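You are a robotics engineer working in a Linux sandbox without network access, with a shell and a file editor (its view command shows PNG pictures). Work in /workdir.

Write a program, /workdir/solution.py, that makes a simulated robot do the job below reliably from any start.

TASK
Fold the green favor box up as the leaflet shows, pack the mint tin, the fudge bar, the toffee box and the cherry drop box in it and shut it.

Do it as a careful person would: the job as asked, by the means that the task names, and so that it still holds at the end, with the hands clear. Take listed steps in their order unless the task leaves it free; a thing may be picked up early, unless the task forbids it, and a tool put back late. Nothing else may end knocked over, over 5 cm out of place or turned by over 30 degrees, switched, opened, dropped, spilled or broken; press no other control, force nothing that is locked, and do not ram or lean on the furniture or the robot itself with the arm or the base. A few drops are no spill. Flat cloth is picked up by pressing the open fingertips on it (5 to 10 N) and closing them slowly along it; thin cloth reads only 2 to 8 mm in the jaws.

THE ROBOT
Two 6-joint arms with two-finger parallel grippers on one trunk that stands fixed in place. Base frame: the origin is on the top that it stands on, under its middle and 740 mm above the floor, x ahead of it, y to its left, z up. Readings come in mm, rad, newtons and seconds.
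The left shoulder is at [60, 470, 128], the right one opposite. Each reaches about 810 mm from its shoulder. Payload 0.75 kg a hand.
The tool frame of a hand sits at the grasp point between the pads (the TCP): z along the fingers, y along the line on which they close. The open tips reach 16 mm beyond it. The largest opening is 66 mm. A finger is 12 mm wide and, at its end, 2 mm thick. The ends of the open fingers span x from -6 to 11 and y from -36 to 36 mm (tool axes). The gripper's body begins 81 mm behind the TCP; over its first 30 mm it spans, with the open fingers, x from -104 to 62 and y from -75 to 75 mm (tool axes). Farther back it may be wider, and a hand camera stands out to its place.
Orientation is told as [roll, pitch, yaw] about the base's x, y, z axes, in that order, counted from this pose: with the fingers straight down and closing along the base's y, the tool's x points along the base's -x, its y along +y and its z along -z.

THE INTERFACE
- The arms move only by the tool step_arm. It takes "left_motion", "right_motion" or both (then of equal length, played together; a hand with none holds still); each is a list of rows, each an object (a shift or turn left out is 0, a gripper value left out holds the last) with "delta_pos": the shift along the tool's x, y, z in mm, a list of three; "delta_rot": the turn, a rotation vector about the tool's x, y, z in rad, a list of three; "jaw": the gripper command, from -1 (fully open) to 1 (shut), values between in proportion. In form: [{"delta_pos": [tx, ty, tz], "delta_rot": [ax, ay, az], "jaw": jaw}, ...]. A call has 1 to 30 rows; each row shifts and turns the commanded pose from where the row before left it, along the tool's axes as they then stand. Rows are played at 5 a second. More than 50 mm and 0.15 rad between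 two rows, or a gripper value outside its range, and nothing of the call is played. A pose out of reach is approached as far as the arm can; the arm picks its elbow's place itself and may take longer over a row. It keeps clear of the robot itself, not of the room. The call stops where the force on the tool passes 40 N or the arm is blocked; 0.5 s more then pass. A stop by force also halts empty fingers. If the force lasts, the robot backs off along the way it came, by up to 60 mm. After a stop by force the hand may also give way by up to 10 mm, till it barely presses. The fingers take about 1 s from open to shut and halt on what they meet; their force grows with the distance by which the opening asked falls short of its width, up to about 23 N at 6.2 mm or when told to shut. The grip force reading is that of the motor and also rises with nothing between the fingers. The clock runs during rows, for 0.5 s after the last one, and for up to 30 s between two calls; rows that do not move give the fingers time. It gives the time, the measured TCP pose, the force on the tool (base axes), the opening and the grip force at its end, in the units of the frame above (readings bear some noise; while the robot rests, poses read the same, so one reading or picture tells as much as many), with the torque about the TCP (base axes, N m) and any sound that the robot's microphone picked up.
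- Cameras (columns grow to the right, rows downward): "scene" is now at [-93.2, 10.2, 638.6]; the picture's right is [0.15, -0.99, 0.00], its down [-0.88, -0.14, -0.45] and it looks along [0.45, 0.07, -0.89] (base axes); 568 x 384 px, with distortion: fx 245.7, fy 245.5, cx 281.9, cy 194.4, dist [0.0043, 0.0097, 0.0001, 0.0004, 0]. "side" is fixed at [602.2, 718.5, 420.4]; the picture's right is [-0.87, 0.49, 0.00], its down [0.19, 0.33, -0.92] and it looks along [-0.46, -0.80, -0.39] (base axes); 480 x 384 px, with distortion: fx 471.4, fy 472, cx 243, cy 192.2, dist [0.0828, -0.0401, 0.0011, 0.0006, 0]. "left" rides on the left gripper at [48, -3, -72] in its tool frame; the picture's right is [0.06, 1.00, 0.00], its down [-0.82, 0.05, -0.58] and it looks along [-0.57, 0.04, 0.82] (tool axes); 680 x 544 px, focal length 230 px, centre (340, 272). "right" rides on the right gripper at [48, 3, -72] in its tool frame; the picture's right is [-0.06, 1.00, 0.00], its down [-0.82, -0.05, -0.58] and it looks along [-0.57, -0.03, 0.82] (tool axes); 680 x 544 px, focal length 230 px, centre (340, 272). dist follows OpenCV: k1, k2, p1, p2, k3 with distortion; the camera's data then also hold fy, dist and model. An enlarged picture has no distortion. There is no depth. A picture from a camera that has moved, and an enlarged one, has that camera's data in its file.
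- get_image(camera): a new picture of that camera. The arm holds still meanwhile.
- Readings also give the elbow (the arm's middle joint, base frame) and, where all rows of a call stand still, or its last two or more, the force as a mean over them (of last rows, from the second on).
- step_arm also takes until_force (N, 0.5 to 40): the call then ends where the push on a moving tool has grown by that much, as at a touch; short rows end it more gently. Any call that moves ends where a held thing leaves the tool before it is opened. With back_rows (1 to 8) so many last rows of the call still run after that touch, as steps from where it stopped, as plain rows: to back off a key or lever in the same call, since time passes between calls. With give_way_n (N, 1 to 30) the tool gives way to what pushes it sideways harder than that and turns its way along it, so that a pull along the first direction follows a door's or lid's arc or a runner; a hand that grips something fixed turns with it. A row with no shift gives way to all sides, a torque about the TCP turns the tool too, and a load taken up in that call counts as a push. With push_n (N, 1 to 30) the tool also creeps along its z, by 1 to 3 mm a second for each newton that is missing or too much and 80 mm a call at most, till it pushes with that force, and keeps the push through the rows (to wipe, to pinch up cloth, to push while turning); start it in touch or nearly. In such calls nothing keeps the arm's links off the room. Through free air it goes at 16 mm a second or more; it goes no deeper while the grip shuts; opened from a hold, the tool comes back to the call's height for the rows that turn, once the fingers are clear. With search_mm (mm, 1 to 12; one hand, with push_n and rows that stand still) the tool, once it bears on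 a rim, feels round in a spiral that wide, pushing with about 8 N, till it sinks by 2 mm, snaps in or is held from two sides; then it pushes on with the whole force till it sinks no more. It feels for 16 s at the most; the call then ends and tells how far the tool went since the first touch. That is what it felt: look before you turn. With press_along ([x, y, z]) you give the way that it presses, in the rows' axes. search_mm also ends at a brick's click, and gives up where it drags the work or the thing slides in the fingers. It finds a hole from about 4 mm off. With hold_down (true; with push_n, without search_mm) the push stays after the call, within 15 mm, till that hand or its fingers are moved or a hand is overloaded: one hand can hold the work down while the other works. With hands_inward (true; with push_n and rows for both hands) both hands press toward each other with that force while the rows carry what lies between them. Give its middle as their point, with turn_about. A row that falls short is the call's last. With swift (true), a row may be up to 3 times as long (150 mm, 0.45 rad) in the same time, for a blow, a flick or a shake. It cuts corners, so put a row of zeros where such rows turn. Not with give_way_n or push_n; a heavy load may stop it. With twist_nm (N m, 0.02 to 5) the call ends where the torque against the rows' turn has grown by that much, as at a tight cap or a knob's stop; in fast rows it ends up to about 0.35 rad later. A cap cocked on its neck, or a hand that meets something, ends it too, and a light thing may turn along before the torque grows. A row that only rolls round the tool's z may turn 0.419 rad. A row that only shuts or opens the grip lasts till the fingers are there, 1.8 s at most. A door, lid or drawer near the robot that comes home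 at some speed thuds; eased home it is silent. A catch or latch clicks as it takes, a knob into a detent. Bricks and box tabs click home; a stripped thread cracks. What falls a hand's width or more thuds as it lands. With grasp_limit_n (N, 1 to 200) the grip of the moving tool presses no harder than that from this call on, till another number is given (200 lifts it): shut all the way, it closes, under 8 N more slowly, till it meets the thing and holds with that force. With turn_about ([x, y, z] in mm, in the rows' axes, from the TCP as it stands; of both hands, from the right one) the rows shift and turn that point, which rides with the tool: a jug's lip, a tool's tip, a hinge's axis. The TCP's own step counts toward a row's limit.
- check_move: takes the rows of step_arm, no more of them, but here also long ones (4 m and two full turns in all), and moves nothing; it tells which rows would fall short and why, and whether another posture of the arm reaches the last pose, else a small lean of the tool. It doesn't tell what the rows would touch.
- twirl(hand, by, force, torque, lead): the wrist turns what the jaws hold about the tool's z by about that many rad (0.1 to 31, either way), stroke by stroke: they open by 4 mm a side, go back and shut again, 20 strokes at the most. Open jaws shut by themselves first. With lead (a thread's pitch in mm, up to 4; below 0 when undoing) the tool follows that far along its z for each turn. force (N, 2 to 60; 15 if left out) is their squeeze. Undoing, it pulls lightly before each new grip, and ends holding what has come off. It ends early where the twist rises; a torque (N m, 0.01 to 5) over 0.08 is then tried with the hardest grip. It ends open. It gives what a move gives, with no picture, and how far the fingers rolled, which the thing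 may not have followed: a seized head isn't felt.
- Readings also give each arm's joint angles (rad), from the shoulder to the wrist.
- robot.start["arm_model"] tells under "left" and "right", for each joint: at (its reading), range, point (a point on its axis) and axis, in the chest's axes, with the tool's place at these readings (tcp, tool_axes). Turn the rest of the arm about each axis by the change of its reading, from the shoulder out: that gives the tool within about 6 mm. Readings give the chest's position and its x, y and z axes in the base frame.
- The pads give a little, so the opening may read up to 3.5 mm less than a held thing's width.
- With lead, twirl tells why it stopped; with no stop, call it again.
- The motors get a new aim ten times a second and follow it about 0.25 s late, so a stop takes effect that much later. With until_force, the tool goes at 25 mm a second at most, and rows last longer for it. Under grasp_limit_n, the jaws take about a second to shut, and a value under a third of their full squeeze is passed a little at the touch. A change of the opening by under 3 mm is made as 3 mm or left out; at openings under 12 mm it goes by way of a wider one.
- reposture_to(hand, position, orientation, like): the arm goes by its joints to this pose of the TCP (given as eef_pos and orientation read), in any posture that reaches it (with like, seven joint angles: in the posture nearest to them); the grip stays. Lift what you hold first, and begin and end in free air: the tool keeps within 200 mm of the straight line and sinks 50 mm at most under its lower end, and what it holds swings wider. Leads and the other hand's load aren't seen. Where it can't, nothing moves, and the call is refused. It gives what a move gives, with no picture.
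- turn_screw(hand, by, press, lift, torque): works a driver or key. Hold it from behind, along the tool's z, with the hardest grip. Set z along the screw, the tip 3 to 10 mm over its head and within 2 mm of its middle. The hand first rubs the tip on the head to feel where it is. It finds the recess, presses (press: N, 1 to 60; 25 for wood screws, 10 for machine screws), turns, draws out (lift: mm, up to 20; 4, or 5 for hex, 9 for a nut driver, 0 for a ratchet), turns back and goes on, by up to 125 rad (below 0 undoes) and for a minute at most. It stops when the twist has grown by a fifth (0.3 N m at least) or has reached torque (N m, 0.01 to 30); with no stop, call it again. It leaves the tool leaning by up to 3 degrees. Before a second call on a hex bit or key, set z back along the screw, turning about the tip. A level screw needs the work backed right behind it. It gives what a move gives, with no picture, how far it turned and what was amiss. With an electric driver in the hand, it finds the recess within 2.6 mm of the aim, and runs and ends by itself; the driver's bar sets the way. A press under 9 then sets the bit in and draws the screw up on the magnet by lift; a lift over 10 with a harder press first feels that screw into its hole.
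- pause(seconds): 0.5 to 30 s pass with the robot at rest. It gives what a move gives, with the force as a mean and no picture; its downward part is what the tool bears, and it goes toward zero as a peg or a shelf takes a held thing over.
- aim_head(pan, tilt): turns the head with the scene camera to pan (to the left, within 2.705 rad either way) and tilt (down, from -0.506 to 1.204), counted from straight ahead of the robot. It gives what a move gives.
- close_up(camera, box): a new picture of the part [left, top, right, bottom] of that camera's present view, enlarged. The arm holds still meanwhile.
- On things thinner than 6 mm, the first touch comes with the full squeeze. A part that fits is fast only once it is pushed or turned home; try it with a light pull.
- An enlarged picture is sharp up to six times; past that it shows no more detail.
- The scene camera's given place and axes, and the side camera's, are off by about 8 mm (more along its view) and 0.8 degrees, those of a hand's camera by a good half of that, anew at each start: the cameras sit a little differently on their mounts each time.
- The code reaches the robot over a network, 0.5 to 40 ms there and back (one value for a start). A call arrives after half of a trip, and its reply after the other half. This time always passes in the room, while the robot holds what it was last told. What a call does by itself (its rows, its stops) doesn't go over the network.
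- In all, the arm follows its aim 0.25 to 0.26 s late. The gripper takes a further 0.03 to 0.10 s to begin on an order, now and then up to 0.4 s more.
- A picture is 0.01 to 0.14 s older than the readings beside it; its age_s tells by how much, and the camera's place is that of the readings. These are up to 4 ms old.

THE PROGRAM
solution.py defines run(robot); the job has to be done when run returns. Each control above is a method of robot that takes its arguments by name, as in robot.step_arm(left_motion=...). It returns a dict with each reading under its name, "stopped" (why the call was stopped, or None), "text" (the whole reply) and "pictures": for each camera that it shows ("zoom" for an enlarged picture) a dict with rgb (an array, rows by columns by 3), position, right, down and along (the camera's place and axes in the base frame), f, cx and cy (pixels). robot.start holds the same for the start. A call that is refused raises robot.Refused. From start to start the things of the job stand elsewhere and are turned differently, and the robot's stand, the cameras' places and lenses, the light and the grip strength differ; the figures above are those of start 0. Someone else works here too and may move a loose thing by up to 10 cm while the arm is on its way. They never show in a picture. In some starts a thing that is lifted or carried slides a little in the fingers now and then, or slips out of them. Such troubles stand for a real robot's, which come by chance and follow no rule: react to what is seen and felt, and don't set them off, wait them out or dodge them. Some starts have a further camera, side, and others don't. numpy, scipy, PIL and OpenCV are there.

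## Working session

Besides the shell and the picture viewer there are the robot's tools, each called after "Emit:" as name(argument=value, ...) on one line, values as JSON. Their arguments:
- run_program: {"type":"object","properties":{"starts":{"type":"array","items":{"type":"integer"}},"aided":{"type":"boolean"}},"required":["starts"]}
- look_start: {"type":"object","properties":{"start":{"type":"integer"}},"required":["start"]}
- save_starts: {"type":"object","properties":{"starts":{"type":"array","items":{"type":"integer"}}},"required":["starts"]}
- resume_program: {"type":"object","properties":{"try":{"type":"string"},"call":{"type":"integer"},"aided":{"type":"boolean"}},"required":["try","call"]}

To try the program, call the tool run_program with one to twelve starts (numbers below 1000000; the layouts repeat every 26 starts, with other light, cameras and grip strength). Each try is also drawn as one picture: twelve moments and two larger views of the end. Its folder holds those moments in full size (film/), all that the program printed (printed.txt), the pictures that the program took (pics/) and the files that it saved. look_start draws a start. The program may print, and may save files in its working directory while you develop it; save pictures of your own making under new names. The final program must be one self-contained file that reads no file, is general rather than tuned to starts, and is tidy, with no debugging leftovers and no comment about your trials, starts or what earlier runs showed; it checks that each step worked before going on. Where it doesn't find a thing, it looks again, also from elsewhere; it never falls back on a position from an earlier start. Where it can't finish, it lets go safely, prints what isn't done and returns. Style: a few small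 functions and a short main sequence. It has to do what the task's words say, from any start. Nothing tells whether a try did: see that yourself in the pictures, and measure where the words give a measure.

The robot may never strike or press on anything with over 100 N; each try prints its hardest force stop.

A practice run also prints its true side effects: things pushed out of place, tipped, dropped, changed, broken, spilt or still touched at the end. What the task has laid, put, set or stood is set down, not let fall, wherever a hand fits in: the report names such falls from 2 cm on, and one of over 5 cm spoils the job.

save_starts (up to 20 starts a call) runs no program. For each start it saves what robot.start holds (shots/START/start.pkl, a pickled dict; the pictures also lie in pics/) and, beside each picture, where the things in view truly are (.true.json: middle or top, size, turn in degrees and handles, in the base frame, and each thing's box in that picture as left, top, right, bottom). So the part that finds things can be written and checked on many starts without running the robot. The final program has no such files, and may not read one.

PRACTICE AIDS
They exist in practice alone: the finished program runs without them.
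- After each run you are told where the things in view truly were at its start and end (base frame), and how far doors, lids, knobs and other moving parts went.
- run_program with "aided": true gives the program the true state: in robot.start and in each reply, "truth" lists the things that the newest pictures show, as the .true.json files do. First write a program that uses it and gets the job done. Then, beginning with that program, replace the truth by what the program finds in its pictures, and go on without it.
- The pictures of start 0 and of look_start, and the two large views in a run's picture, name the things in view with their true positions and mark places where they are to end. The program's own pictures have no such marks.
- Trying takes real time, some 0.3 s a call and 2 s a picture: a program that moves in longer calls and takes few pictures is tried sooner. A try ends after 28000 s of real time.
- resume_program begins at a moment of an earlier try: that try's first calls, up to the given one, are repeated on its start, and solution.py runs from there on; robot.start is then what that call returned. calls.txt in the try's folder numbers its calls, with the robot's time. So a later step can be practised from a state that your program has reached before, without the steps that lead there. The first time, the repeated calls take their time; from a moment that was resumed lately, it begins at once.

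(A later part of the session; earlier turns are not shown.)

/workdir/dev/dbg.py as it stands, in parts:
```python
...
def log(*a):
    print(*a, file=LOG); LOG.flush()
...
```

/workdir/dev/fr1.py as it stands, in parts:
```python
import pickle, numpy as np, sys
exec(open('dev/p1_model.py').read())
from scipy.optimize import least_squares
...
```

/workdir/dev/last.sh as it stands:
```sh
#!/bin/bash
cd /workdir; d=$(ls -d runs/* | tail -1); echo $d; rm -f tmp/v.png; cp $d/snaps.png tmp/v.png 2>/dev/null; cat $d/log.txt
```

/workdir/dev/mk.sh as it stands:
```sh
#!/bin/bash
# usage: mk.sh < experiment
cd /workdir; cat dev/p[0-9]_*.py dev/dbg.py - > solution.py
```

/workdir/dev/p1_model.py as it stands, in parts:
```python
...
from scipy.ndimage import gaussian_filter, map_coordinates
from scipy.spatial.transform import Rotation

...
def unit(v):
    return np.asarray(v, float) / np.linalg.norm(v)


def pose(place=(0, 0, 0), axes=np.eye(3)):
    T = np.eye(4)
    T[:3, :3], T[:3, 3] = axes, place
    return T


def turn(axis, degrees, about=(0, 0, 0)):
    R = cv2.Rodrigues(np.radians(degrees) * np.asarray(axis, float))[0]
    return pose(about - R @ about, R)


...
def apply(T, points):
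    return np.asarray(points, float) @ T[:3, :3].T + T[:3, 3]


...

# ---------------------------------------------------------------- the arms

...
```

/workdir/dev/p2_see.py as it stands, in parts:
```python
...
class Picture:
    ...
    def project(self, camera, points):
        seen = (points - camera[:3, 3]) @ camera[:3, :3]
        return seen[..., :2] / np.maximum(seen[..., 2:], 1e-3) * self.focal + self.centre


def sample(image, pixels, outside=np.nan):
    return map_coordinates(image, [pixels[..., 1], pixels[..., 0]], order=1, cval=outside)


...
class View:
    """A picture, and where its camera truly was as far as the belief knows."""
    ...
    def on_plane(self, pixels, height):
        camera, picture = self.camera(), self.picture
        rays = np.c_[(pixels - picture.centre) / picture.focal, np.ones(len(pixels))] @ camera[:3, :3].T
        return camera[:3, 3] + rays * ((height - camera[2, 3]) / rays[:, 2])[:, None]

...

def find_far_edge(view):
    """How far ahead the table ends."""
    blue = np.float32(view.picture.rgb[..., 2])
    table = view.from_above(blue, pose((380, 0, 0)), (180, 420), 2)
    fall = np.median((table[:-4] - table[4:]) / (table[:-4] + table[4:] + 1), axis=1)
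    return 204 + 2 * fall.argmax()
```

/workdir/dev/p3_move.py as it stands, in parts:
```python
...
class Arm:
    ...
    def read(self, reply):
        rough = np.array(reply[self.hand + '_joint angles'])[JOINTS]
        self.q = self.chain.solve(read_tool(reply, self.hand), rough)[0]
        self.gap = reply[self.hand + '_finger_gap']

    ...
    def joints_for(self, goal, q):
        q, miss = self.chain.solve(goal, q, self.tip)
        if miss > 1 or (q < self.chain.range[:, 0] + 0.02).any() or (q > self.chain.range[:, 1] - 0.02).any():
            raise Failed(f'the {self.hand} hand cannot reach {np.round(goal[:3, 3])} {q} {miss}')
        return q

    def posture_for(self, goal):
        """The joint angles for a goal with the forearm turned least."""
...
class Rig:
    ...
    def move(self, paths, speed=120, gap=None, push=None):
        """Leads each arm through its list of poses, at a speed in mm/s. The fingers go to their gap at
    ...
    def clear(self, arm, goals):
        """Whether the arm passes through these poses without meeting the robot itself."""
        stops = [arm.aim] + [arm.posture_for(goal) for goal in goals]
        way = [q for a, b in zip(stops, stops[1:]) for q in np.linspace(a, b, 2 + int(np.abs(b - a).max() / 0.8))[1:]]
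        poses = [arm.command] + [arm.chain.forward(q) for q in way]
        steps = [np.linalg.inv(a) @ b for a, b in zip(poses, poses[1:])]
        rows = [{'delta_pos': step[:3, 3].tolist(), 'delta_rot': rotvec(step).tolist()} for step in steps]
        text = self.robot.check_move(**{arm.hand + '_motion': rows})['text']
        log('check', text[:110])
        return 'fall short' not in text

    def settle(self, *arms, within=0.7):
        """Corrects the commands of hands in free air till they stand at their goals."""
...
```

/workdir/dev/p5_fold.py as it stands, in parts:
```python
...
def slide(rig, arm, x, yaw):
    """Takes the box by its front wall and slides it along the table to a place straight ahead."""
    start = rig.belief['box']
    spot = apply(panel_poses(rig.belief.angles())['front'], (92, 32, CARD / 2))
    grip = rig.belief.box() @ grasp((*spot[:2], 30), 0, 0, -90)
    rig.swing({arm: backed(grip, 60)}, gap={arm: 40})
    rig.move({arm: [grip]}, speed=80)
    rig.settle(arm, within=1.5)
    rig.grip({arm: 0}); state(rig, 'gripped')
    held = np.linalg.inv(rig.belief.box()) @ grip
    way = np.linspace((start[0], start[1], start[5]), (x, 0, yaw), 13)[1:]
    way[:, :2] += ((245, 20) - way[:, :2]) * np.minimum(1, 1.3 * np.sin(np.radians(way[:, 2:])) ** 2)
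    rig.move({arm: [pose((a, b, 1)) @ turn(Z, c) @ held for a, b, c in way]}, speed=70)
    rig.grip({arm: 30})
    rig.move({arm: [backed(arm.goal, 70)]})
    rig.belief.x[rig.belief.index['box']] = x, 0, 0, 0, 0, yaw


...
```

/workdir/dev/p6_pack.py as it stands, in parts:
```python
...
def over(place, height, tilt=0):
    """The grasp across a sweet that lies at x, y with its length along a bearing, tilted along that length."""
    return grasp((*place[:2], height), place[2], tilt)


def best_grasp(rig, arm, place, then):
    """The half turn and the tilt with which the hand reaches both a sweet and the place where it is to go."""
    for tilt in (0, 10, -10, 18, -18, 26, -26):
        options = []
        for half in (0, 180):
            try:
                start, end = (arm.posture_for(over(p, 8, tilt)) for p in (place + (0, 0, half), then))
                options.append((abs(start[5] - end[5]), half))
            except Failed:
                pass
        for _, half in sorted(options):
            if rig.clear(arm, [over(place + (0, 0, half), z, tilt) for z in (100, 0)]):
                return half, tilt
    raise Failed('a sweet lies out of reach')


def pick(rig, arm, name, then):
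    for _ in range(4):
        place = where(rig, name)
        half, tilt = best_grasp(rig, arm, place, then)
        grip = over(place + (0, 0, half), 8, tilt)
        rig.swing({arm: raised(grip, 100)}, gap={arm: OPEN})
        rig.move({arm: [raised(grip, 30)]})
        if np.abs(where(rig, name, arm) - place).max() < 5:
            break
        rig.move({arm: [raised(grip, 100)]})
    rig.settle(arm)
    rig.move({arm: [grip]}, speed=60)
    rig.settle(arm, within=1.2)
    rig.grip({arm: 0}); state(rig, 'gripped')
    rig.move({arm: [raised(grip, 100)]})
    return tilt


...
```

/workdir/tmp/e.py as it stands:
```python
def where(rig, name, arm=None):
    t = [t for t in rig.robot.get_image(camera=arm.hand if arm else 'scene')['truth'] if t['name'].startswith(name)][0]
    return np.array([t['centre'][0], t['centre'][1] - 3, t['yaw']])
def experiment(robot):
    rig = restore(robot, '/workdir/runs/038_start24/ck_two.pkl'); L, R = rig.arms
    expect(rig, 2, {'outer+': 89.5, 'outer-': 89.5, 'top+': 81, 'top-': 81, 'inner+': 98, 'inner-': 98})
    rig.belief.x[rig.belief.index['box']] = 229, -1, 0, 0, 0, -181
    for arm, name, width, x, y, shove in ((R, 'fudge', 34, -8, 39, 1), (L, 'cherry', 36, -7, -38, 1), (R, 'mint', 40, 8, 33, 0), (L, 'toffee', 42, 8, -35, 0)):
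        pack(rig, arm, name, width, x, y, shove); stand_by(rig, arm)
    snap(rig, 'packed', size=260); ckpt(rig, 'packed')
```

Emit:
resume_program(try="038_start24", call=263, aided=true)

```text
start 24: the program ran to its end; ended at 491 s after 149 calls; force stops 0; side effects: none; picture: runs/042_start24/film.png
truly, at the start (base frame, mm): green favor box middle [223.0, -11.0, 2.0], turned 93.0 degrees; mint tin middle [26.0, -306.0, 9.0], turned 116.0 degrees; green favor box inside top [219.0, -11.0, 3.0], turned 93.0 degrees; fudge bar middle [167.0, -274.0, 9.0], turned -66.0 degrees; toffee box middle [62.0, 231.0, 9.0], turned -8.0 degrees; cherry drop box middle [72.0, 339.0, 9.0], turned 111.0 degrees; green favor box left front ear middle [308.0, -120.0, 2.0], turned to -0.0 degrees (shut 90.0, open 0.0); green favor box right front ear middle [296.0, 107.0, 2.0], turned to -0.0 degrees (shut 90.0, open 0.0); green favor box left outer wall middle [230.0, -131.0, 2.0], turned to -0.0 degrees (shut 90.0, open 0.0); green favor box left wall top middle [231.0, -161.0, 2.0], turned to 0.0 degrees (shut 90.0, open 0.0); green favor box left inner wall middle [233.0, -190.0, 2.0], turned to 0.0 degrees (shut 90.0, open 0.0); green favor box right outer wall middle [216.0, 109.0, 2.0], turned to -0.0 degrees (shut 90.0, open 0.0); green favor box right wall top middle [215.0, 139.0, 2.0], turned to 0.0 degrees (shut 90.0, open 0.0); green favor box front wall middle [303.0, -7.0, 2.0], turned to 0.0 degrees (shut 90.0, open 0.0); green favor box right inner wall middle [213.0, 168.0, 2.0], turned to 0.0 degrees (shut 90.0, open 0.0); green favor box left back ear middle [150.0, -129.0, 2.0], turned to 0.0 degrees (shut 90.0, open 0.0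)
truly, at the end (base frame, mm): green favor box middle [229.0, 2.0, 2.0], turned -91.0 degrees; mint tin middle [219.0, -28.0, 12.0], turned 91.0 degrees; green favor box inside top [233.0, 2.0, 3.0], turned -91.0 degrees; fudge bar middle [264.0, -38.0, 12.0], turned -91.0 degrees; toffee box middle [63.0, 251.0, 9.0], turned 23.0 degrees; cherry drop box middle [72.0, 339.0, 9.0], turned 111.0 degrees; green favor box right lid wing middle [318.0, -101.0, 94.0], turned to -1.1 degrees (shut 90.0, open 0.0); green favor box left lid wing middle [322.0, 101.0, 95.0], turned to -0.4 degrees (shut 90.0, open 0.0); green favor box right wall top middle [228.0, -88.0, 55.0], turned to 80.4 degrees (shut 90.0, open 0.0); green favor box right outer wall middle [227.0, -92.0, 28.0], turned to 89.5 degrees (shut 90.0, open 0.0); green favor box right inner wall middle [228.0, -85.0, 30.0], turned to 98.7 degrees (shut 90.0, open 0.0); green favor box left wall top middle [231.0, 92.0, 55.0], turned to 82.3 degrees (shut 90.0, open 0.0); green favor box right front ear middle [197.0, -88.0, 27.0], turned to 89.5 degrees (shut 90.0, open 0.0); green favor box left outer wall middle [231.0, 95.0, 28.0], turned to 89.5 degrees (shut 90.0, open 0.0); green favor box left inner wall middle [231.0, 88.0, 29.0], turned to 96.8 degrees (shut 90.0, open 0.0); green favor box left front ear middle [200.0, 92.0, 27.0], turned to 89.5 degrees (shut 90.0, open 0.0)
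truly, parts that move: green favor box left front ear turns from 90 (shut) to 0 (open) degrees: -0 at the start, -0 to 89.5 on the way, 89.5 at the end; green favor box right front ear turns from 90 (shut) to 0 (open) degrees: -0 at the start, -0 to 89.5 on the way, 89.5 at the end; green favor box left outer wall turns from 90 (shut) to 0 (open) degrees: -0 at the start, -0 to 89.5 on the way, 89.5 at the end; green favor box left wall top turns from 90 (shut) to 0 (open) degrees: 0 at the start, 0 to 82.3 on the way, 82.3 at the end; green favor box left inner wall turns from 90 (shut) to 0 (open) degrees: 0 at the start, 0 to 96.8 on the way, 96.8 at the end; green favor box right outer wall turns from 90 (shut) to 0 (open) degrees: -0 at the start, -0 to 89.5 on the way, 89.5 at the end; green favor box right wall top turns from 90 (shut) to 0 (open) degrees: 0 at the start, 0 to 80.4 on the way, 80.4 at the end; green favor box front wall turns from 90 (shut) to 0 (open) degrees: 0 at the start, 0 to 89.2 on the way, 89 at the end
```

```bash
cd /workdir; dev/last.sh | cut -c1-220
```

```text
runs/042_start24
check every row is in reach
check every row is in reach
gripped  R -24,237,8 e0,0,0 F1,0,10 g33 | box=229,2,2,-181,0 mint =26,-306,9,116 fudge=250,-235,8,-64 toffe=63,251,9,23 cherr=72,339,9,111 outer+=90 top+=80 inner+=99 front ear+=90 back=89 front=89 top-=82 lid=-41
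down     R -7,40,10 e1,1,-1 F0,0,7 g33 | fudge=236,-38,11,-92 inner-=97 back ear-=90
shoved   R -15,39,11 e0,0,2 F-2,-8,0 g0 | fudge=264,-38,11,-91
out      R -5,37,93 e3,-2,-1 F0,0,-4 g0 |
check left hand would fall short: row 3 (row 3: the arm would meet the robot's body; short by 26.0 mm and 0.0 rad; n
check left hand would fall short: row 5 (row 5: the arm would meet the robot's body; short by 51.0 mm and 0.0 rad; n
check left hand would fall short: row 3 (row 3: the arm would meet the robot's body; short by 40.0 mm and 0.0 rad; n
check every row is in reach
  SHORT ["left hand out of reach, approached as far as the arm can: row 1 (row 1: the arm would meet the robot's body; short by 8.0 mm and 0.017 rad)"]
  SHORT ["left hand out of reach, approached as far as the arm can: row 1 (row 1: the arm would meet the robot's body; short by 17.0 mm and 0.035 rad)"]
gripped  L 163,-336,32 e1,-2,24 F0,1,2 g0 | front ear-=90 outer-=90
down     L -8,-33,53 e-1,5,42 F0,0,2 g0 |
shoved   L -21,-25,68 e-8,13,59 F-5,8,-1 g0 |
out      L -11,-28,150 e-6,10,56 F0,1,-4 g0 |
check every row is in reach
gripped  R 198,311,8 e0,0,0 F0,1,0 g39 | leafl=-218,-105,133,84
down     R 9,33,11 e1,0,0 F1,1,3 g39 | mint =219,-28,14,91
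out      R 9,32,109 e1,-1,-2 F0,0,-5 g44 | mint =219,-28,12,91
check every row is in reach
gripped  L 171,-248,32 e0,-2,24 F0,2,2 g0 |
down     L 2,-31,52 e-6,4,41 F2,-2,3 g0 |
out      |
packed   |
CKPT packed call 412 t 490.6
```

View /workdir/tmp/v.png

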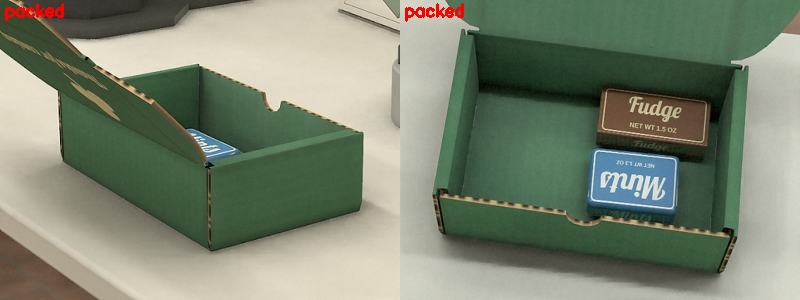

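```bash
cd /workdir; python3 - <<'EOF'
import pickle,numpy as np
np.set_printoptions(precision=1,suppress=True,linewidth=200)
T=[t for t in pickle.load(open('runs/042_start24/trace.pkl','rb')) if t['hand']=='left']
for t in T[:13]: print(t['n'],np.degrees(t['q']),np.degrees(t['aim']-t['q']),np.degrees(t['sent']-t['aim']),t['tip'][:3,3],t['F'])
EOF
ls runs/042_start24/pics | head -20
```

```text
36 [  82.   -34.1  142.4    0.1   83.5 -167.9] [-0.   0.5 -0.5  0.2 -0.  -0.1] [ 0.2 -0.1  0.6  0.2  0.3 -0.2] [ 72.3 338.7 106.8] [1.2, -5.5, 0.3]
3 [  81.4  -25.6  152.     0.3   65.4 -169.1] [ 0.5  0.2 -0.4  0.2  0.1  0.4] [-0.2  1.3  0.6  0.2 -0.3 -0.2] [ 73.6 338.3  36.9] [-0.5, -0.1, 3.9]
1 [  82.3  -25.3  152.     0.3   65.3 -168.3] [-0.4 -0.2 -0.4  0.2  0.3 -0.5] [ 0.1  1.5 -0.4  0.4 -0.3 -0.2] [ 71.4 337.7  36.1] [0.7, 5.6, -0.2]
1 [  81.8  -25.2  151.6    0.6   65.2 -169.1] [ 0.1 -0.3  0.  -0.1  0.3  0.3] [-0.2  0.2 -0.7  0.6  0.2 -0.2] [ 71.9 335.2  37.3] [-0.6, 0.1, -3.8]
1 [  81.5  -25.5  151.6    0.2   65.3 -169.1] [0.4 0.1 0.  0.3 0.2 0.3] [-0.1 -0.  -0.7 -0.1  0.4 -0.2] [ 74.1 335.1  38.2] [-0.7, -2.3, -4.0]
1 [  82.1  -25.5  151.8    0.1   65.5 -168.6] [-0.2  0.1 -0.2  0.4  0.  -0.2] [ 0.1 -0.   0.4  0.1  0.6 -0.2] [ 72.7 337.   37.6] [1.4, -5.4, -2.1]
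1 [  81.5  -25.6  151.8    0.5   65.6 -169.1] [ 0.4  0.1 -0.2  0.  -0.1  0.3] [-0.1 -0.  -0.4  0.5  0.6 -0.2] [ 72.7 337.1  37.7] [-0.4, -1.3, -3.8]
3 [  81.5  -25.3  152.5    0.5   63.8 -169.1] [ 0.3  5.6  2.3  0.2 -7.3 -0.2] [-0.2  1.3  0.6  0.5 -0.3 -0.2] [ 72.9 336.3  33.3] [-0.8, 0.2, 3.7]
1 [  81.5  -25.3  152.6    0.5   63.8 -169.1] [ 0.3  5.6  2.3  0.2 -7.3 -0.2] [ 0.1  3.6  2.7  0.7 -2.6 -0.2] [ 72.9 336.5  33.1] [-0.1, 0.1, 3.3]
1 [  81.5  -25.3  152.7    0.5   63.8 -169. ] [ 0.3  5.7  2.2  0.2 -7.2 -0.2] [ 0.4  3.6  2.9  0.9 -2.6 -0.2] [ 72.7 336.8  32.9] [0.0, -0.8, 3.4]
1 [  81.6  -25.3  152.6    0.5   63.9 -169. ] [ 0.2  5.6  2.2  0.2 -7.3 -0.2] [ 0.7  3.6  2.9  1.  -2.6 -0.2] [ 72.5 337.1  33. ] [0.1, 0.6, 3.0]
1 [  81.7  -25.4  152.7    0.4   63.8 -168.9] [ 0.1  5.7  2.1  0.2 -7.3 -0.3] [ 0.7  3.6  2.9  1.  -2.6 -0.2] [ 72.3 337.2  32.9] [-0.2, 0.4, 2.2]
1 [  81.7  -25.4  152.7    0.4   63.8 -168.9] [ 0.1  5.7  2.1  0.2 -7.3 -0.3] [ 0.7  3.6  2.9  1.3 -2.6 -0.2] [ 72.3 337.3  32.8] [1.1, 0.8, 1.2]
302_zoom.json
302_zoom.png
303_scene.json
303_scene.png
307_right.json
307_right.png
309_scene.json
309_scene.png
313_right.json
313_right.png
330_side.json
330_side.png
332_scene.json
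332_scene.png
337_side.json
337_side.png
338_scene.json
338_scene.png
341_side.json
341_side.png
```

```bash
cd /workdir; python3 - <<'EOF'
s=open('dev/p6_pack.py').read()
s=s.replace('''            if rig.clear(arm, [over(place + (0, 0, half), z, tilt) for z in (100, 0)]):''','''            nearer = np.r_[place[:2] + 8 * unit(arm.chain.points[0][:2] - place[:2]), place[2] + half]
            if rig.clear(arm, [over(nearer, z, tilt) for z in np.linspace(108, 4, 11)]):''').replace("    rig.settle(arm)\n    rig.move({arm: [grip]}","    rig.settle(arm, within=1.5)\n    rig.move({arm: [grip]}")
open('dev/p6_pack.py','w').write(s)
s=open('dev/p3_move.py').read()
s=s.replace('''        stops = [arm.aim] + [arm.posture_for(goal) for goal in goals]
        way = [q for a, b in zip(stops, stops[1:]) for q in np.linspace(a, b, 2 + int(np.abs(b - a).max() / 0.8))[1:]]
''','''        way = list(np.linspace(arm.aim, arm.posture_for(goals[0]), 9)[1:])
        for goal in goals[1:]:
            way.append(arm.joints_for(goal, way[-1]))
''').replace("log('check', text[:110])","log('check', text[:80])")
open('dev/p3_move.py','w').write(s)
EOF
dev/mk.sh < tmp/e.py
```

```text
(no output)
```

Emit:
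resume_program(try="038_start24", call=263, aided=true)

```text
start 24: the program ran to its end; ended at 481 s after 139 calls; force stops 0; side effects: none; picture: runs/043_start24/film.png
truly, at the start (base frame, mm): green favor box middle [223.0, -11.0, 2.0], turned 93.0 degrees; mint tin middle [26.0, -306.0, 9.0], turned 116.0 degrees; green favor box inside top [219.0, -11.0, 3.0], turned 93.0 degrees; fudge bar middle [167.0, -274.0, 9.0], turned -66.0 degrees; toffee box middle [62.0, 231.0, 9.0], turned -8.0 degrees; cherry drop box middle [72.0, 339.0, 9.0], turned 111.0 degrees; green favor box left front ear middle [308.0, -120.0, 2.0], turned to -0.0 degrees (shut 90.0, open 0.0); green favor box right front ear middle [296.0, 107.0, 2.0], turned to -0.0 degrees (shut 90.0, open 0.0); green favor box left outer wall middle [230.0, -131.0, 2.0], turned to -0.0 degrees (shut 90.0, open 0.0); green favor box left wall top middle [231.0, -161.0, 2.0], turned to 0.0 degrees (shut 90.0, open 0.0); green favor box left inner wall middle [233.0, -190.0, 2.0], turned to 0.0 degrees (shut 90.0, open 0.0); green favor box right outer wall middle [216.0, 109.0, 2.0], turned to -0.0 degrees (shut 90.0, open 0.0); green favor box right wall top middle [215.0, 139.0, 2.0], turned to 0.0 degrees (shut 90.0, open 0.0); green favor box front wall middle [303.0, -7.0, 2.0], turned to 0.0 degrees (shut 90.0, open 0.0); green favor box right inner wall middle [213.0, 168.0, 2.0], turned to 0.0 degrees (shut 90.0, open 0.0); green favor box left back ear middle [150.0, -129.0, 2.0], turned to 0.0 degrees (shut 90.0, open 0.0)
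truly, at the end (base frame, mm): green favor box middle [230.0, -4.0, 2.0], turned -91.0 degrees; mint tin middle [219.0, -27.0, 12.0], turned 89.0 degrees; green favor box inside top [234.0, -4.0, 3.0], turned -91.0 degrees; fudge bar middle [265.0, -42.0, 12.0], turned -91.0 degrees; toffee box middle [218.0, 47.0, 12.0], turned 91.0 degrees; cherry drop box middle [265.0, 42.0, 12.0], turned -91.0 degrees; green favor box right lid wing middle [319.0, -106.0, 94.0], turned to -1.1 degrees (shut 90.0, open 0.0); green favor box left lid wing middle [321.0, 96.0, 95.0], turned to -0.4 degrees (shut 90.0, open 0.0); green favor box right wall top middle [229.0, -94.0, 55.0], turned to 80.5 degrees (shut 90.0, open 0.0); green favor box left wall top middle [231.0, 86.0, 55.0], turned to 82.6 degrees (shut 90.0, open 0.0); green favor box right outer wall middle [229.0, -98.0, 28.0], turned to 89.5 degrees (shut 90.0, open 0.0); green favor box right inner wall middle [229.0, -91.0, 30.0], turned to 98.6 degrees (shut 90.0, open 0.0); green favor box left outer wall middle [231.0, 89.0, 28.0], turned to 89.5 degrees (shut 90.0, open 0.0); green favor box left inner wall middle [231.0, 82.0, 29.0], turned to 96.5 degrees (shut 90.0, open 0.0); green favor box right front ear middle [198.0, -94.0, 27.0], turned to 89.5 degrees (shut 90.0, open 0.0); green favor box left front ear middle [200.0, 86.0, 27.0], turned to 89.5 degrees (shut 90.0, open 0.0)
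truly, parts that move: green favor box left front ear turns from 90 (shut) to 0 (open) degrees: -0 at the start, -0 to 89.5 on the way, 89.5 at the end; green favor box right front ear turns from 90 (shut) to 0 (open) degrees: -0 at the start, -0 to 89.5 on the way, 89.5 at the end; green favor box left outer wall turns from 90 (shut) to 0 (open) degrees: -0 at the start, -0 to 89.5 on the way, 89.5 at the end; green favor box left wall top turns from 90 (shut) to 0 (open) degrees: 0 at the start, 0 to 82.6 on the way, 82.6 at the end; green favor box left inner wall turns from 90 (shut) to 0 (open) degrees: 0 at the start, 0 to 96.8 on the way, 96.5 at the end; green favor box right outer wall turns from 90 (shut) to 0 (open) degrees: -0 at the start, -0 to 89.5 on the way, 89.5 at the end; green favor box right wall top turns from 90 (shut) to 0 (open) degrees: 0 at the start, 0 to 80.5 on the way, 80.5 at the end; green favor box front wall turns from 90 (shut) to 0 (open) degrees: 0 at the start, 0 to 89.3 on the way, 89 at the end
```

```bash
cd /workdir; dev/last.sh | cut -c1-180
```

```text
runs/043_start24
check every row is in reach
check every row is in reach
gripped  R -23,238,7 e1,1,-1 F0,0,4 g33 | box=229,2,2,-181,0 mint =26,-306,9,116 fudge=249,-235,9,-64 toffe=63,251,9,23 cherr=72,339,9,111 outer+=90 top+=80 inner+=99 front ear+=90
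down     R -8,39,10 e0,0,-1 F0,2,2 g33 | fudge=236,-36,13,-92 inner-=97 back ear-=90
shoved   R -15,40,9 e0,1,0 F-5,-8,0 g0 | box=231,2,1,-181,0 fudge=265,-36,11,-90
out      R -6,38,91 e2,-1,-3 F0,-1,-5 g0 |
check left hand would fall short: row 15, 16, 17, 18 (row 15: the arm would meet the r
check left hand would fall short: row 13, 14, 15, 16, 17, 18 (row 13: the arm would me
check left hand would fall short: row 14, 15, 16, 17, 18 (row 14: the arm would meet t
check left hand would fall short: row 15, 16, 17, 18 (row 15: the arm would meet the r
check left hand would fall short: row 17, 18 (row 17: the arm would meet the robot's b
check left hand would fall short: row 10, 11, 12, 13, 14, 15, 16, 17, 18 (row 10: the 
check left hand would fall short: row 13, 14, 15, 16, 17, 18 (row 13: the arm would me
check every row is in reach
gripped  L 163,-334,7 e0,0,-1 F-1,3,1 g35 | cherr=67,336,9,112 front ear-=90 outer-=90
down     L -9,-33,31 e-2,5,20 F-1,8,28 g35 | box=233,-6,1,-179,0 fudge=268,-43,11,-88 cherr=236,38,33,-91
shoved   L -13,-38,10 e0,0,1 F-4,8,0 g0 | cherr=264,42,11,-89
out      L -3,-37,91 e2,1,-3 F-1,0,-4 g0 |
check every row is in reach
gripped  R 198,310,9 e0,-1,1 F1,-2,0 g39 | leafl=-218,-105,133,84
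down     R 8,33,11 e0,0,0 F2,2,3 g39 | mint =220,-28,12,91
out      R 10,31,109 e2,-2,-2 F1,-1,-4 g44 | box=230,-7,2,-181,0 mint =218,-29,12,90 fudge=265,-45,12,-91 cherr=262,40,12,-91
check every row is in reach
gripped  L 172,-246,8 e1,0,0 F0,-2,0 g41 |
down     L 8,-38,15 e0,-3,4 F0,-1,8 g41 | box=230,-5,1,-181,0 toffe=220,46,15,89
out      L 9,-36,109 e1,-1,-2 F0,1,-3 g46 | mint =219,-27,12,89 fudge=265,-42,12,-91 toffe=218,47,12,91 cherr=265,42,12,-91
packed   |
CKPT packed call 402 t 480.4
```

View /workdir/tmp/v.png

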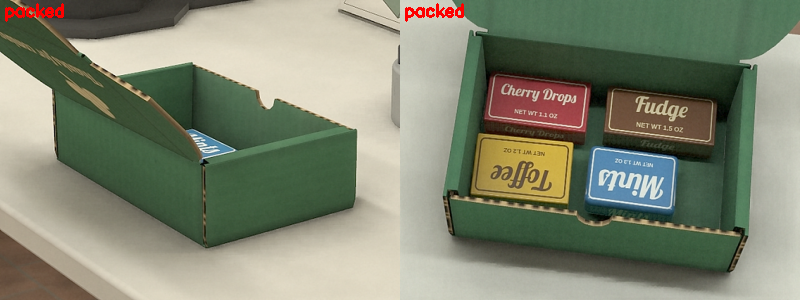

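```bash
cd /workdir; cat > tmp/c.py <<'EOF'
import json,cv2,numpy as np
rows=[]
for n in ('mint','fudge','toffee','cherry'):
    r=[]
    for k in range(26):
        im=cv2.imread(f'shots/{k}/pics/000_scene.png'); t=[t for t in json.load(open(f'shots/{k}/pics/000_scene.true.json'))['things'] if t['name'].startswith(n)]
        if not t: r.append(np.zeros((56,56,3),np.uint8)); continue
        b=[v for kk,v in t[0].items() if 'box' in kk][0]; c=(int((b[0]+b[2])/2),int((b[1]+b[3])/2))
        r.append(cv2.getRectSubPix(im,(56,56),c))
    rows.append(np.hstack(r))
cv2.imwrite('tmp/v.png',np.vstack(rows))
EOF
python3 tmp/c.py; python3 - <<'EOF'
import cv2,numpy as np,glob
a=cv2.imread('/workdir/tmp/v.png')
f=[x for x in sorted(glob.glob('/workdir/runs/043_start24/pics/*.png')) if 'left' in x or 'right' in x]; print(f)
b=np.hstack([cv2.resize(cv2.imread(x),(364,291),interpolation=cv2.INTER_AREA) for x in f[-4:]])
cv2.imwrite('/workdir/tmp/v.png',np.vstack([a,b]))
EOF
```

```text
['/workdir/runs/043_start24/pics/307_right.png', '/workdir/runs/043_start24/pics/313_right.png', '/workdir/runs/043_start24/pics/353_left.png', '/workdir/runs/043_start24/pics/388_right.png', '/workdir/runs/043_start24/pics/414_left.png']
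```

View /workdir/tmp/v.png

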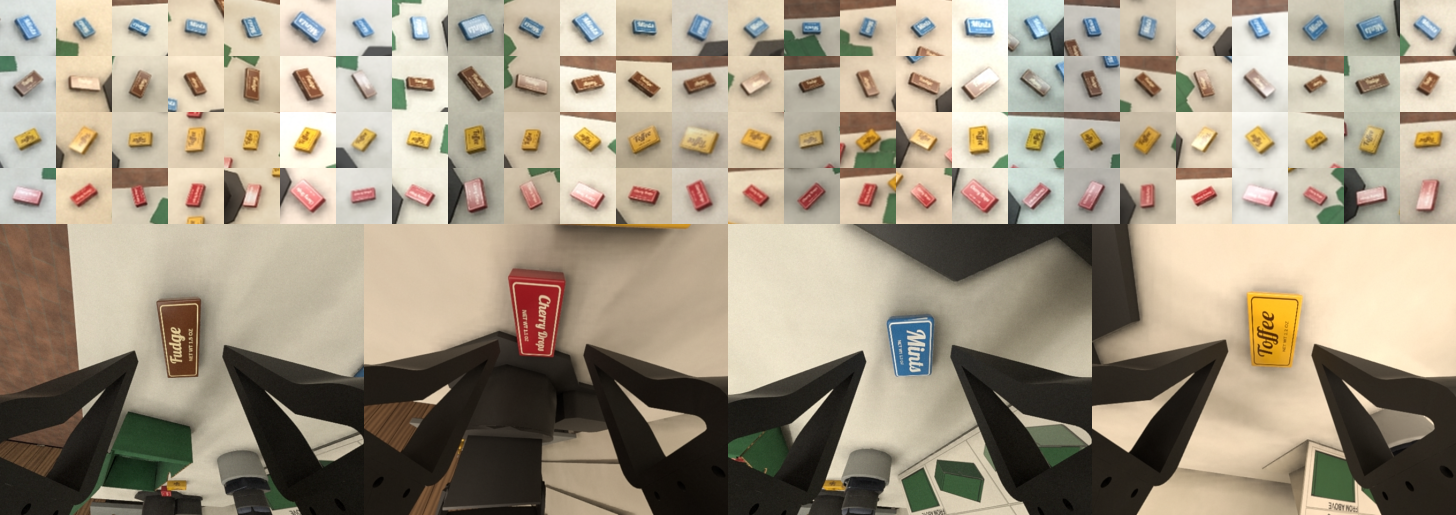

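```bash
cd /workdir; cat > tmp/c.py <<'EOF'
import json,cv2,numpy as np
import matplotlib; matplotlib.use('Agg'); import matplotlib.pyplot as plt
fig,ax=plt.subplots(1,2,figsize=(11,5))
for n,col in (('mint','b'),('fudge','k'),('toffee','y'),('cherry','r')):
    for k in range(26):
        im=cv2.imread(f'shots/{k}/pics/000_scene.png')[...,::-1].astype(np.float32); t=[t for t in json.load(open(f'shots/{k}/pics/000_scene.true.json'))['things'] if t['name'].startswith(n)]
        b=[v for kk,v in t[0].items() if 'box' in kk][0]; c=((b[0]+b[2])/2,(b[1]+b[3])/2)
        big=cv2.getRectSubPix(im[...,0],(61,61),c),cv2.getRectSubPix(im[...,1],(61,61),c),cv2.getRectSubPix(im[...,2],(61,61),c)
        big=np.stack(big,-1); L=big.sum(2); w=np.median(big[L>np.percentile(L,50)],0)
        p=np.log((big[26:35,26:35].reshape(-1,3)+8)/(w+8)); u=p[:,0]-p[:,1]; v=p[:,2]-p[:,1]
        ax[0].plot(np.median(u),np.median(v),col+'o'); ax[1].plot(np.median(u),np.median(v),col+'o'); ax[1].annotate(str(k),(np.median(u),np.median(v)))
ax[1].set_xlim(-.1,.4); ax[1].set_ylim(-.4,.3); ax[0].grid(); ax[1].grid(); plt.tight_layout(); plt.savefig('tmp/v.png',dpi=80)
EOF
python3 tmp/c.py
```

```text
Traceback (most recent call last):
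  File "/workdir/tmp/c.py", line 2, in <module>
    import matplotlib; matplotlib.use('Agg'); import matplotlib.pyplot as plt
    ^^^^^^^^^^^^^^^^^
ModuleNotFoundError: No module named 'matplotlib'
```

View /workdir/tmp/v.png

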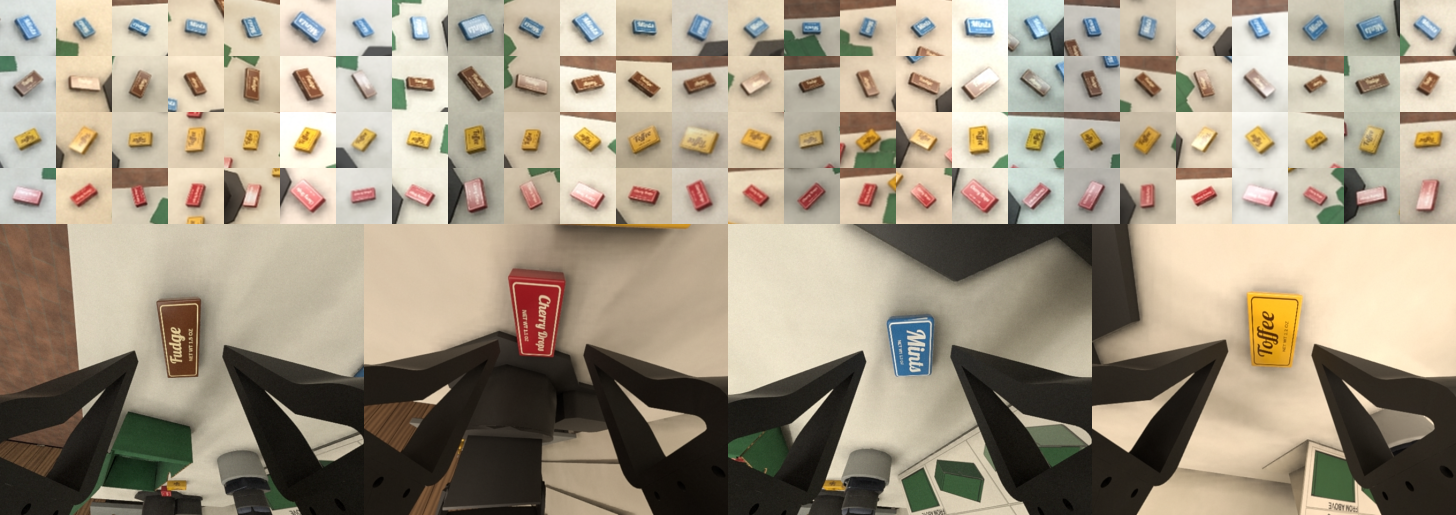

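```bash
cd /workdir; cat > tmp/c.py <<'EOF'
import json,cv2,numpy as np
for n in ('mint','fudge','toffee','cherry'):
    out=[]
    for k in range(26):
        im=cv2.imread(f'shots/{k}/pics/000_scene.png')[...,::-1].astype(np.float32); t=[t for t in json.load(open(f'shots/{k}/pics/000_scene.true.json'))['things'] if t['name'].startswith(n)]
        b=[v for kk,v in t[0].items() if 'box' in kk][0]; c=((b[0]+b[2])/2,(b[1]+b[3])/2)
        big=np.stack([cv2.getRectSubPix(np.ascontiguousarray(im[...,i]),(61,61),c) for i in range(3)],-1); L=big.sum(2); w=np.median(big[L>np.percentile(L,50)],0)
        p=np.log((big[26:35,26:35].reshape(-1,3)+8)/(w+8)); u=np.median(p[:,0]-p[:,1]); v=np.median(p[:,2]-p[:,1])
        out.append((np.hypot(u,v),np.degrees(np.arctan2(v,u))%360))
    print(n,' '.join(f'{m:.2f}@{a:.0f}' for m,a in sorted(out)))
EOF
python3 tmp/c.py
```

```text
mint 0.10@133 0.15@117 0.20@128 0.22@134 0.22@133 0.24@138 0.26@133 0.26@135 0.27@137 0.29@134 0.29@133 0.30@136 0.31@138 0.31@140 0.31@139 0.32@134 0.32@136 0.32@138 0.33@140 0.33@137 0.33@139 0.34@144 0.34@139 0.37@139 0.38@142 0.39@140
fudge 0.02@78 0.03@342 0.04@358 0.04@3 0.06@354 0.09@330 0.09@332 0.14@327 0.17@328 0.17@324 0.19@328 0.24@323 0.28@326 0.29@320 0.30@320 0.31@315 0.31@322 0.31@317 0.32@320 0.32@317 0.33@320 0.33@319 0.33@320 0.36@321 0.38@323 0.38@321
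toffee 0.04@247 0.20@288 0.21@297 0.21@301 0.28@299 0.42@293 0.44@292 0.53@292 0.57@289 0.60@287 0.60@288 0.67@287 0.68@287 0.70@285 0.70@289 0.77@287 0.79@280 0.80@288 0.81@285 0.83@286 0.87@286 0.89@285 0.93@285 0.95@284 0.97@285 1.02@282
cherry 0.08@81 0.10@26 0.12@25 0.12@28 0.14@20 0.16@19 0.22@14 0.29@11 0.30@9 0.32@10 0.33@10 0.36@7 0.42@8 0.45@7 0.48@5 0.48@5 0.50@7 0.60@7 0.63@4 0.64@5 0.65@4 0.66@4 0.67@4 0.72@6 0.74@4 0.74@5
```

```bash
cd /workdir; python3 - <<'EOF'
s=open('dev/p1_model.py').read()
s=s.replace("from scipy.spatial.transform import Rotation","from scipy.optimize import minimize\nfrom scipy.spatial.transform import Rotation")
s=s.replace('''# ---------------------------------------------------------------- the arms''','''# ---------------------------------------------------------------- the sweets

SWEET_HEIGHT = 17.0
# Length, width and the range of hues, as an angle in the plane of log(red / green) and log(blue / green).
SWEETS = {'fudge bar': (75, 34, (304, 342)), 'cherry drop box': (70, 36, (345, 395)),
          'mint tin': (60, 40, (105, 165)), 'toffee box': (65, 42, (265, 303))}


def sweet_corners(name, place, level=0):
    """The corners of a sweet whose place is x, y and the bearing of its length."""
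    length, width, _ = SWEETS[name]
    corners = [(x * length / 2, y * width / 2, z) for z in (0, SWEET_HEIGHT) for x, y in ((1, 1), (-1, 1), (-1, -1), (1, -1))]
    return apply(pose((*place[:2], level)) @ turn(Z, place[2]), corners)


# ---------------------------------------------------------------- the arms''')
open('dev/p1_model.py','w').write(s)
s=open('dev/p2_see.py').read()
s=s.replace('''

def sample(image''','''
    def patches(self, hues):
        """The convex outlines of the patches whose hue, against the table's white, lies in a range."""
        colour = cv2.GaussianBlur(self.rgb.astype(np.float32), (0, 0), 0.8)
        dimmest = colour.min(2)
        colour /= np.median(colour[dimmest >= np.percentile(dimmest, 85)], axis=0)
        red, green, blue = np.log(colour + 0.04).transpose(2, 0, 1)
        hue = np.degrees(np.arctan2(blue - green, red - green))
        mask = ((hue - hues[0]) % 360 < hues[1] - hues[0]) & (np.hypot(blue - green, red - green) > 0.14)
        mask = cv2.morphologyEx(np.uint8(mask & (colour.max(2) > 0.15)), cv2.MORPH_OPEN, np.ones((3, 3)))
        mask = cv2.morphologyEx(mask, cv2.MORPH_CLOSE, np.ones((5, 5)))
        found = cv2.findContours(mask, cv2.RETR_EXTERNAL, cv2.CHAIN_APPROX_SIMPLE)[0]
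        return [np.float32(cv2.convexHull(patch)[:, 0]) for patch in found if cv2.contourArea(patch) > 30]


def sample(image''',1)
s=s.replace('''def find_far_edge(''','''def find_sweet(view, name, level=0, allowed=lambda place: True):
    """How well the best patch of a sweet's colour matches its shape (0 to 1), and its place."""
    camera, best = view.camera(), (0, None)

    def mismatch(place, patch):
        shape = cv2.convexHull(np.float32(view.picture.project(camera, sweet_corners(name, place, level))))
        shared = cv2.intersectConvexConvex(shape, patch)[0]
        return 1 - shared / (cv2.contourArea(shape) + cv2.contourArea(patch) - shared)

    for patch in view.picture.patches(SWEETS[name][2]):
        flat = np.float32(view.on_plane(patch, level + SWEET_HEIGHT - 4)[:, :2])
        middle = (flat.min(0) + flat.max(0)) / 2
        if not (600 < cv2.contourArea(flat) < 9000 and allowed(middle)):
            continue
        start = min(([*middle, bearing] for bearing in range(0, 180, 10)), key=lambda place: mismatch(place, patch))
        fit = minimize(mismatch, start, (patch,), 'Nelder-Mead',
                       options={'initial_simplex': start + 5 * np.eye(4, 3), 'xatol': 0.1, 'fatol': 1e-3})
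        best = max(best, (1 - fit.fun, fit.x), key=lambda found: found[0])
    return best


def find_far_edge(''')
open('dev/p2_see.py','w').write(s)
EOF
cat > tmp/c.py <<'EOF'
import glob,pickle,json,time
for f in sorted(glob.glob('/workdir/dev/p[1-4]_*.py')): exec(open(f).read())
log=lambda *a:0
class F: pass
for k in range(26):
    F.start=pickle.load(open(f'shots/{k}/start.pkl','rb')); rig=Rig(F); place_ok=1
    T={t['name']:t for t in json.load(open(f'shots/{k}/pics/000_scene.true.json'))['things']}
    v=View(rig.belief,F.start['pictures']['scene']); edge=find_far_edge(v)
    views=[v]+[View(rig.belief,F.start['pictures'][a.hand],a) for a in rig.arms]; out=f'{k:2d}'; t0=time.time()
    for n in SWEETS:
        out+=' |'
        for w in views:
            s,p=find_sweet(w,n,allowed=lambda p: -60<p[0]<edge and abs(p[1])<600)
            out+=f' {s*100:2.0f}'+('    ' if p is None else f'/{np.hypot(*(p[:2]-T[n]["centre"][:2])):<3.0f}')
            if w is v: out+='   ' if p is None else f'{(p[2]-T[n]["yaw"]+90)%180-90:3.0f}'
    print(out, f'{time.time()-t0:.1f}')
EOF
python3 tmp/c.py
```

```text
 0 | 83/16   2  0      0     | 81/7    4  0      0     | 89/18   0  0      0     | 91/12  -4 43/33   0     0.5
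 1 |  0         0      0     | 92/8   -2 98/11   0     | 80/7   10  0     95/20  | 89/8   -0  0      0     0.4
 2 | 75/15  -3  0      0     | 91/9   -3 97/15   0     | 84/19  -3  0     85/8   | 95/8   -2  0      0     0.5
 3 | 83/10  -7  0     79/22  | 94/16   2 95/15   0     | 83/8   -8  0      0     | 94/14   2  0      0     0.5
 4 | 92/11  -0  0      0     | 90/20  -4  0      0     | 83/4    6  0     84/22  | 88/16   0 93/21   0     0.5
 5 | 89/12  -4  0     91/12  | 88/22   0  0      0     | 85/12  -4  0      0     | 94/26  -1 95/13   0     0.5
 6 |  0         0      0     | 94/14  -1  0      0     | 77/14  12  0     89/8   | 92/15   1  0      0     0.5
 7 | 79/18   9  0     92/18  | 93/16   2  0      0     | 81/18   3  0      0     | 93/14   2  0      0     0.5
 8 | 90/21   4  0     92/24  | 96/8    0  0      0     | 91/18  -0  0      0     | 95/13   0 91/12   0     0.4
 9 |  0         0      0     | 83/1    2  0      0     | 85/7   -3  0     87/20  | 94/1    2 43/44   0     0.4
10 | 88/6    3  0     85/14  | 64/3    1  0      0     | 84/8    1  0      0     | 92/6   -1 78/10  77/7   0.4
11 | 84/11   1  0     85/31  | 96/11  -0  0      0     | 81/11  11  0     87/22  | 93/12  -1  0      0     0.4
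12 | 89/11   4 19/30   0     | 94/1   -0 76/16   0     | 88/16  -3  0      0     | 88/5    2  0      0     0.5
13 |  0         0      0     | 93/2    1 98/3    0     | 82/4    3  0     31/45  | 93/2    1  0      0     0.4
14 | 79/16   7  0     70/24  | 94/7    0  0      0     | 83/13  -6 78/24  96/18  | 93/5   -2  0      0     0.4
15 | 63/18 -16  0      0     | 94/15   1 87/24   0     | 85/17   0  0     94/29  | 93/14   2 94/16  86/45  0.5
16 | 63/23  15  0      0     | 89/11   1  0      0     | 86/10   1  0     87/14  | 95/11   3  0      0     0.5
17 |  0         0      0     | 90/7   -1  0      0     | 78/2    9  0     84/14  | 94/5   -2 95/16   0     0.4
18 |  0         0      0     | 92/10  -2  0      0     | 82/20   6  0      0     | 94/12   3 88/25   0     0.5
19 | 79/12 -10  0     72/24  | 94/16  -3  0      0     | 84/10  -7  0     88/8   | 88/16  -4 98/30   0     0.4
20 |  0         0     88/33  | 95/5   -1  0      0     | 85/5   -6  0      0     | 90/3    0  0      0     0.5
21 | 42/26  70  0      0     | 93/13   0 97/8    0     | 82/1   -0  0      0     | 68/19  46  0      0     0.4
22 |  0         0      0     | 52/11  -1  0      0     | 81/6   -4  0     83/23  | 93/10  -1 97/17   0     0.4
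23 | 75/19   7  0     37/39  | 94/16   1  0      0     | 87/19  -2  0      0     | 92/17   1 96/14   0     0.5
24 | 81/4    5  0      0     | 95/5   -2  0      0     | 88/6   -0  0      0     | 94/3    1  0      0     0.5
25 | 83/6   -3  0     94/15  | 94/4    2  0      0     | 87/5    1  0      0     | 96/5   -1 84/7    0     0.5
```

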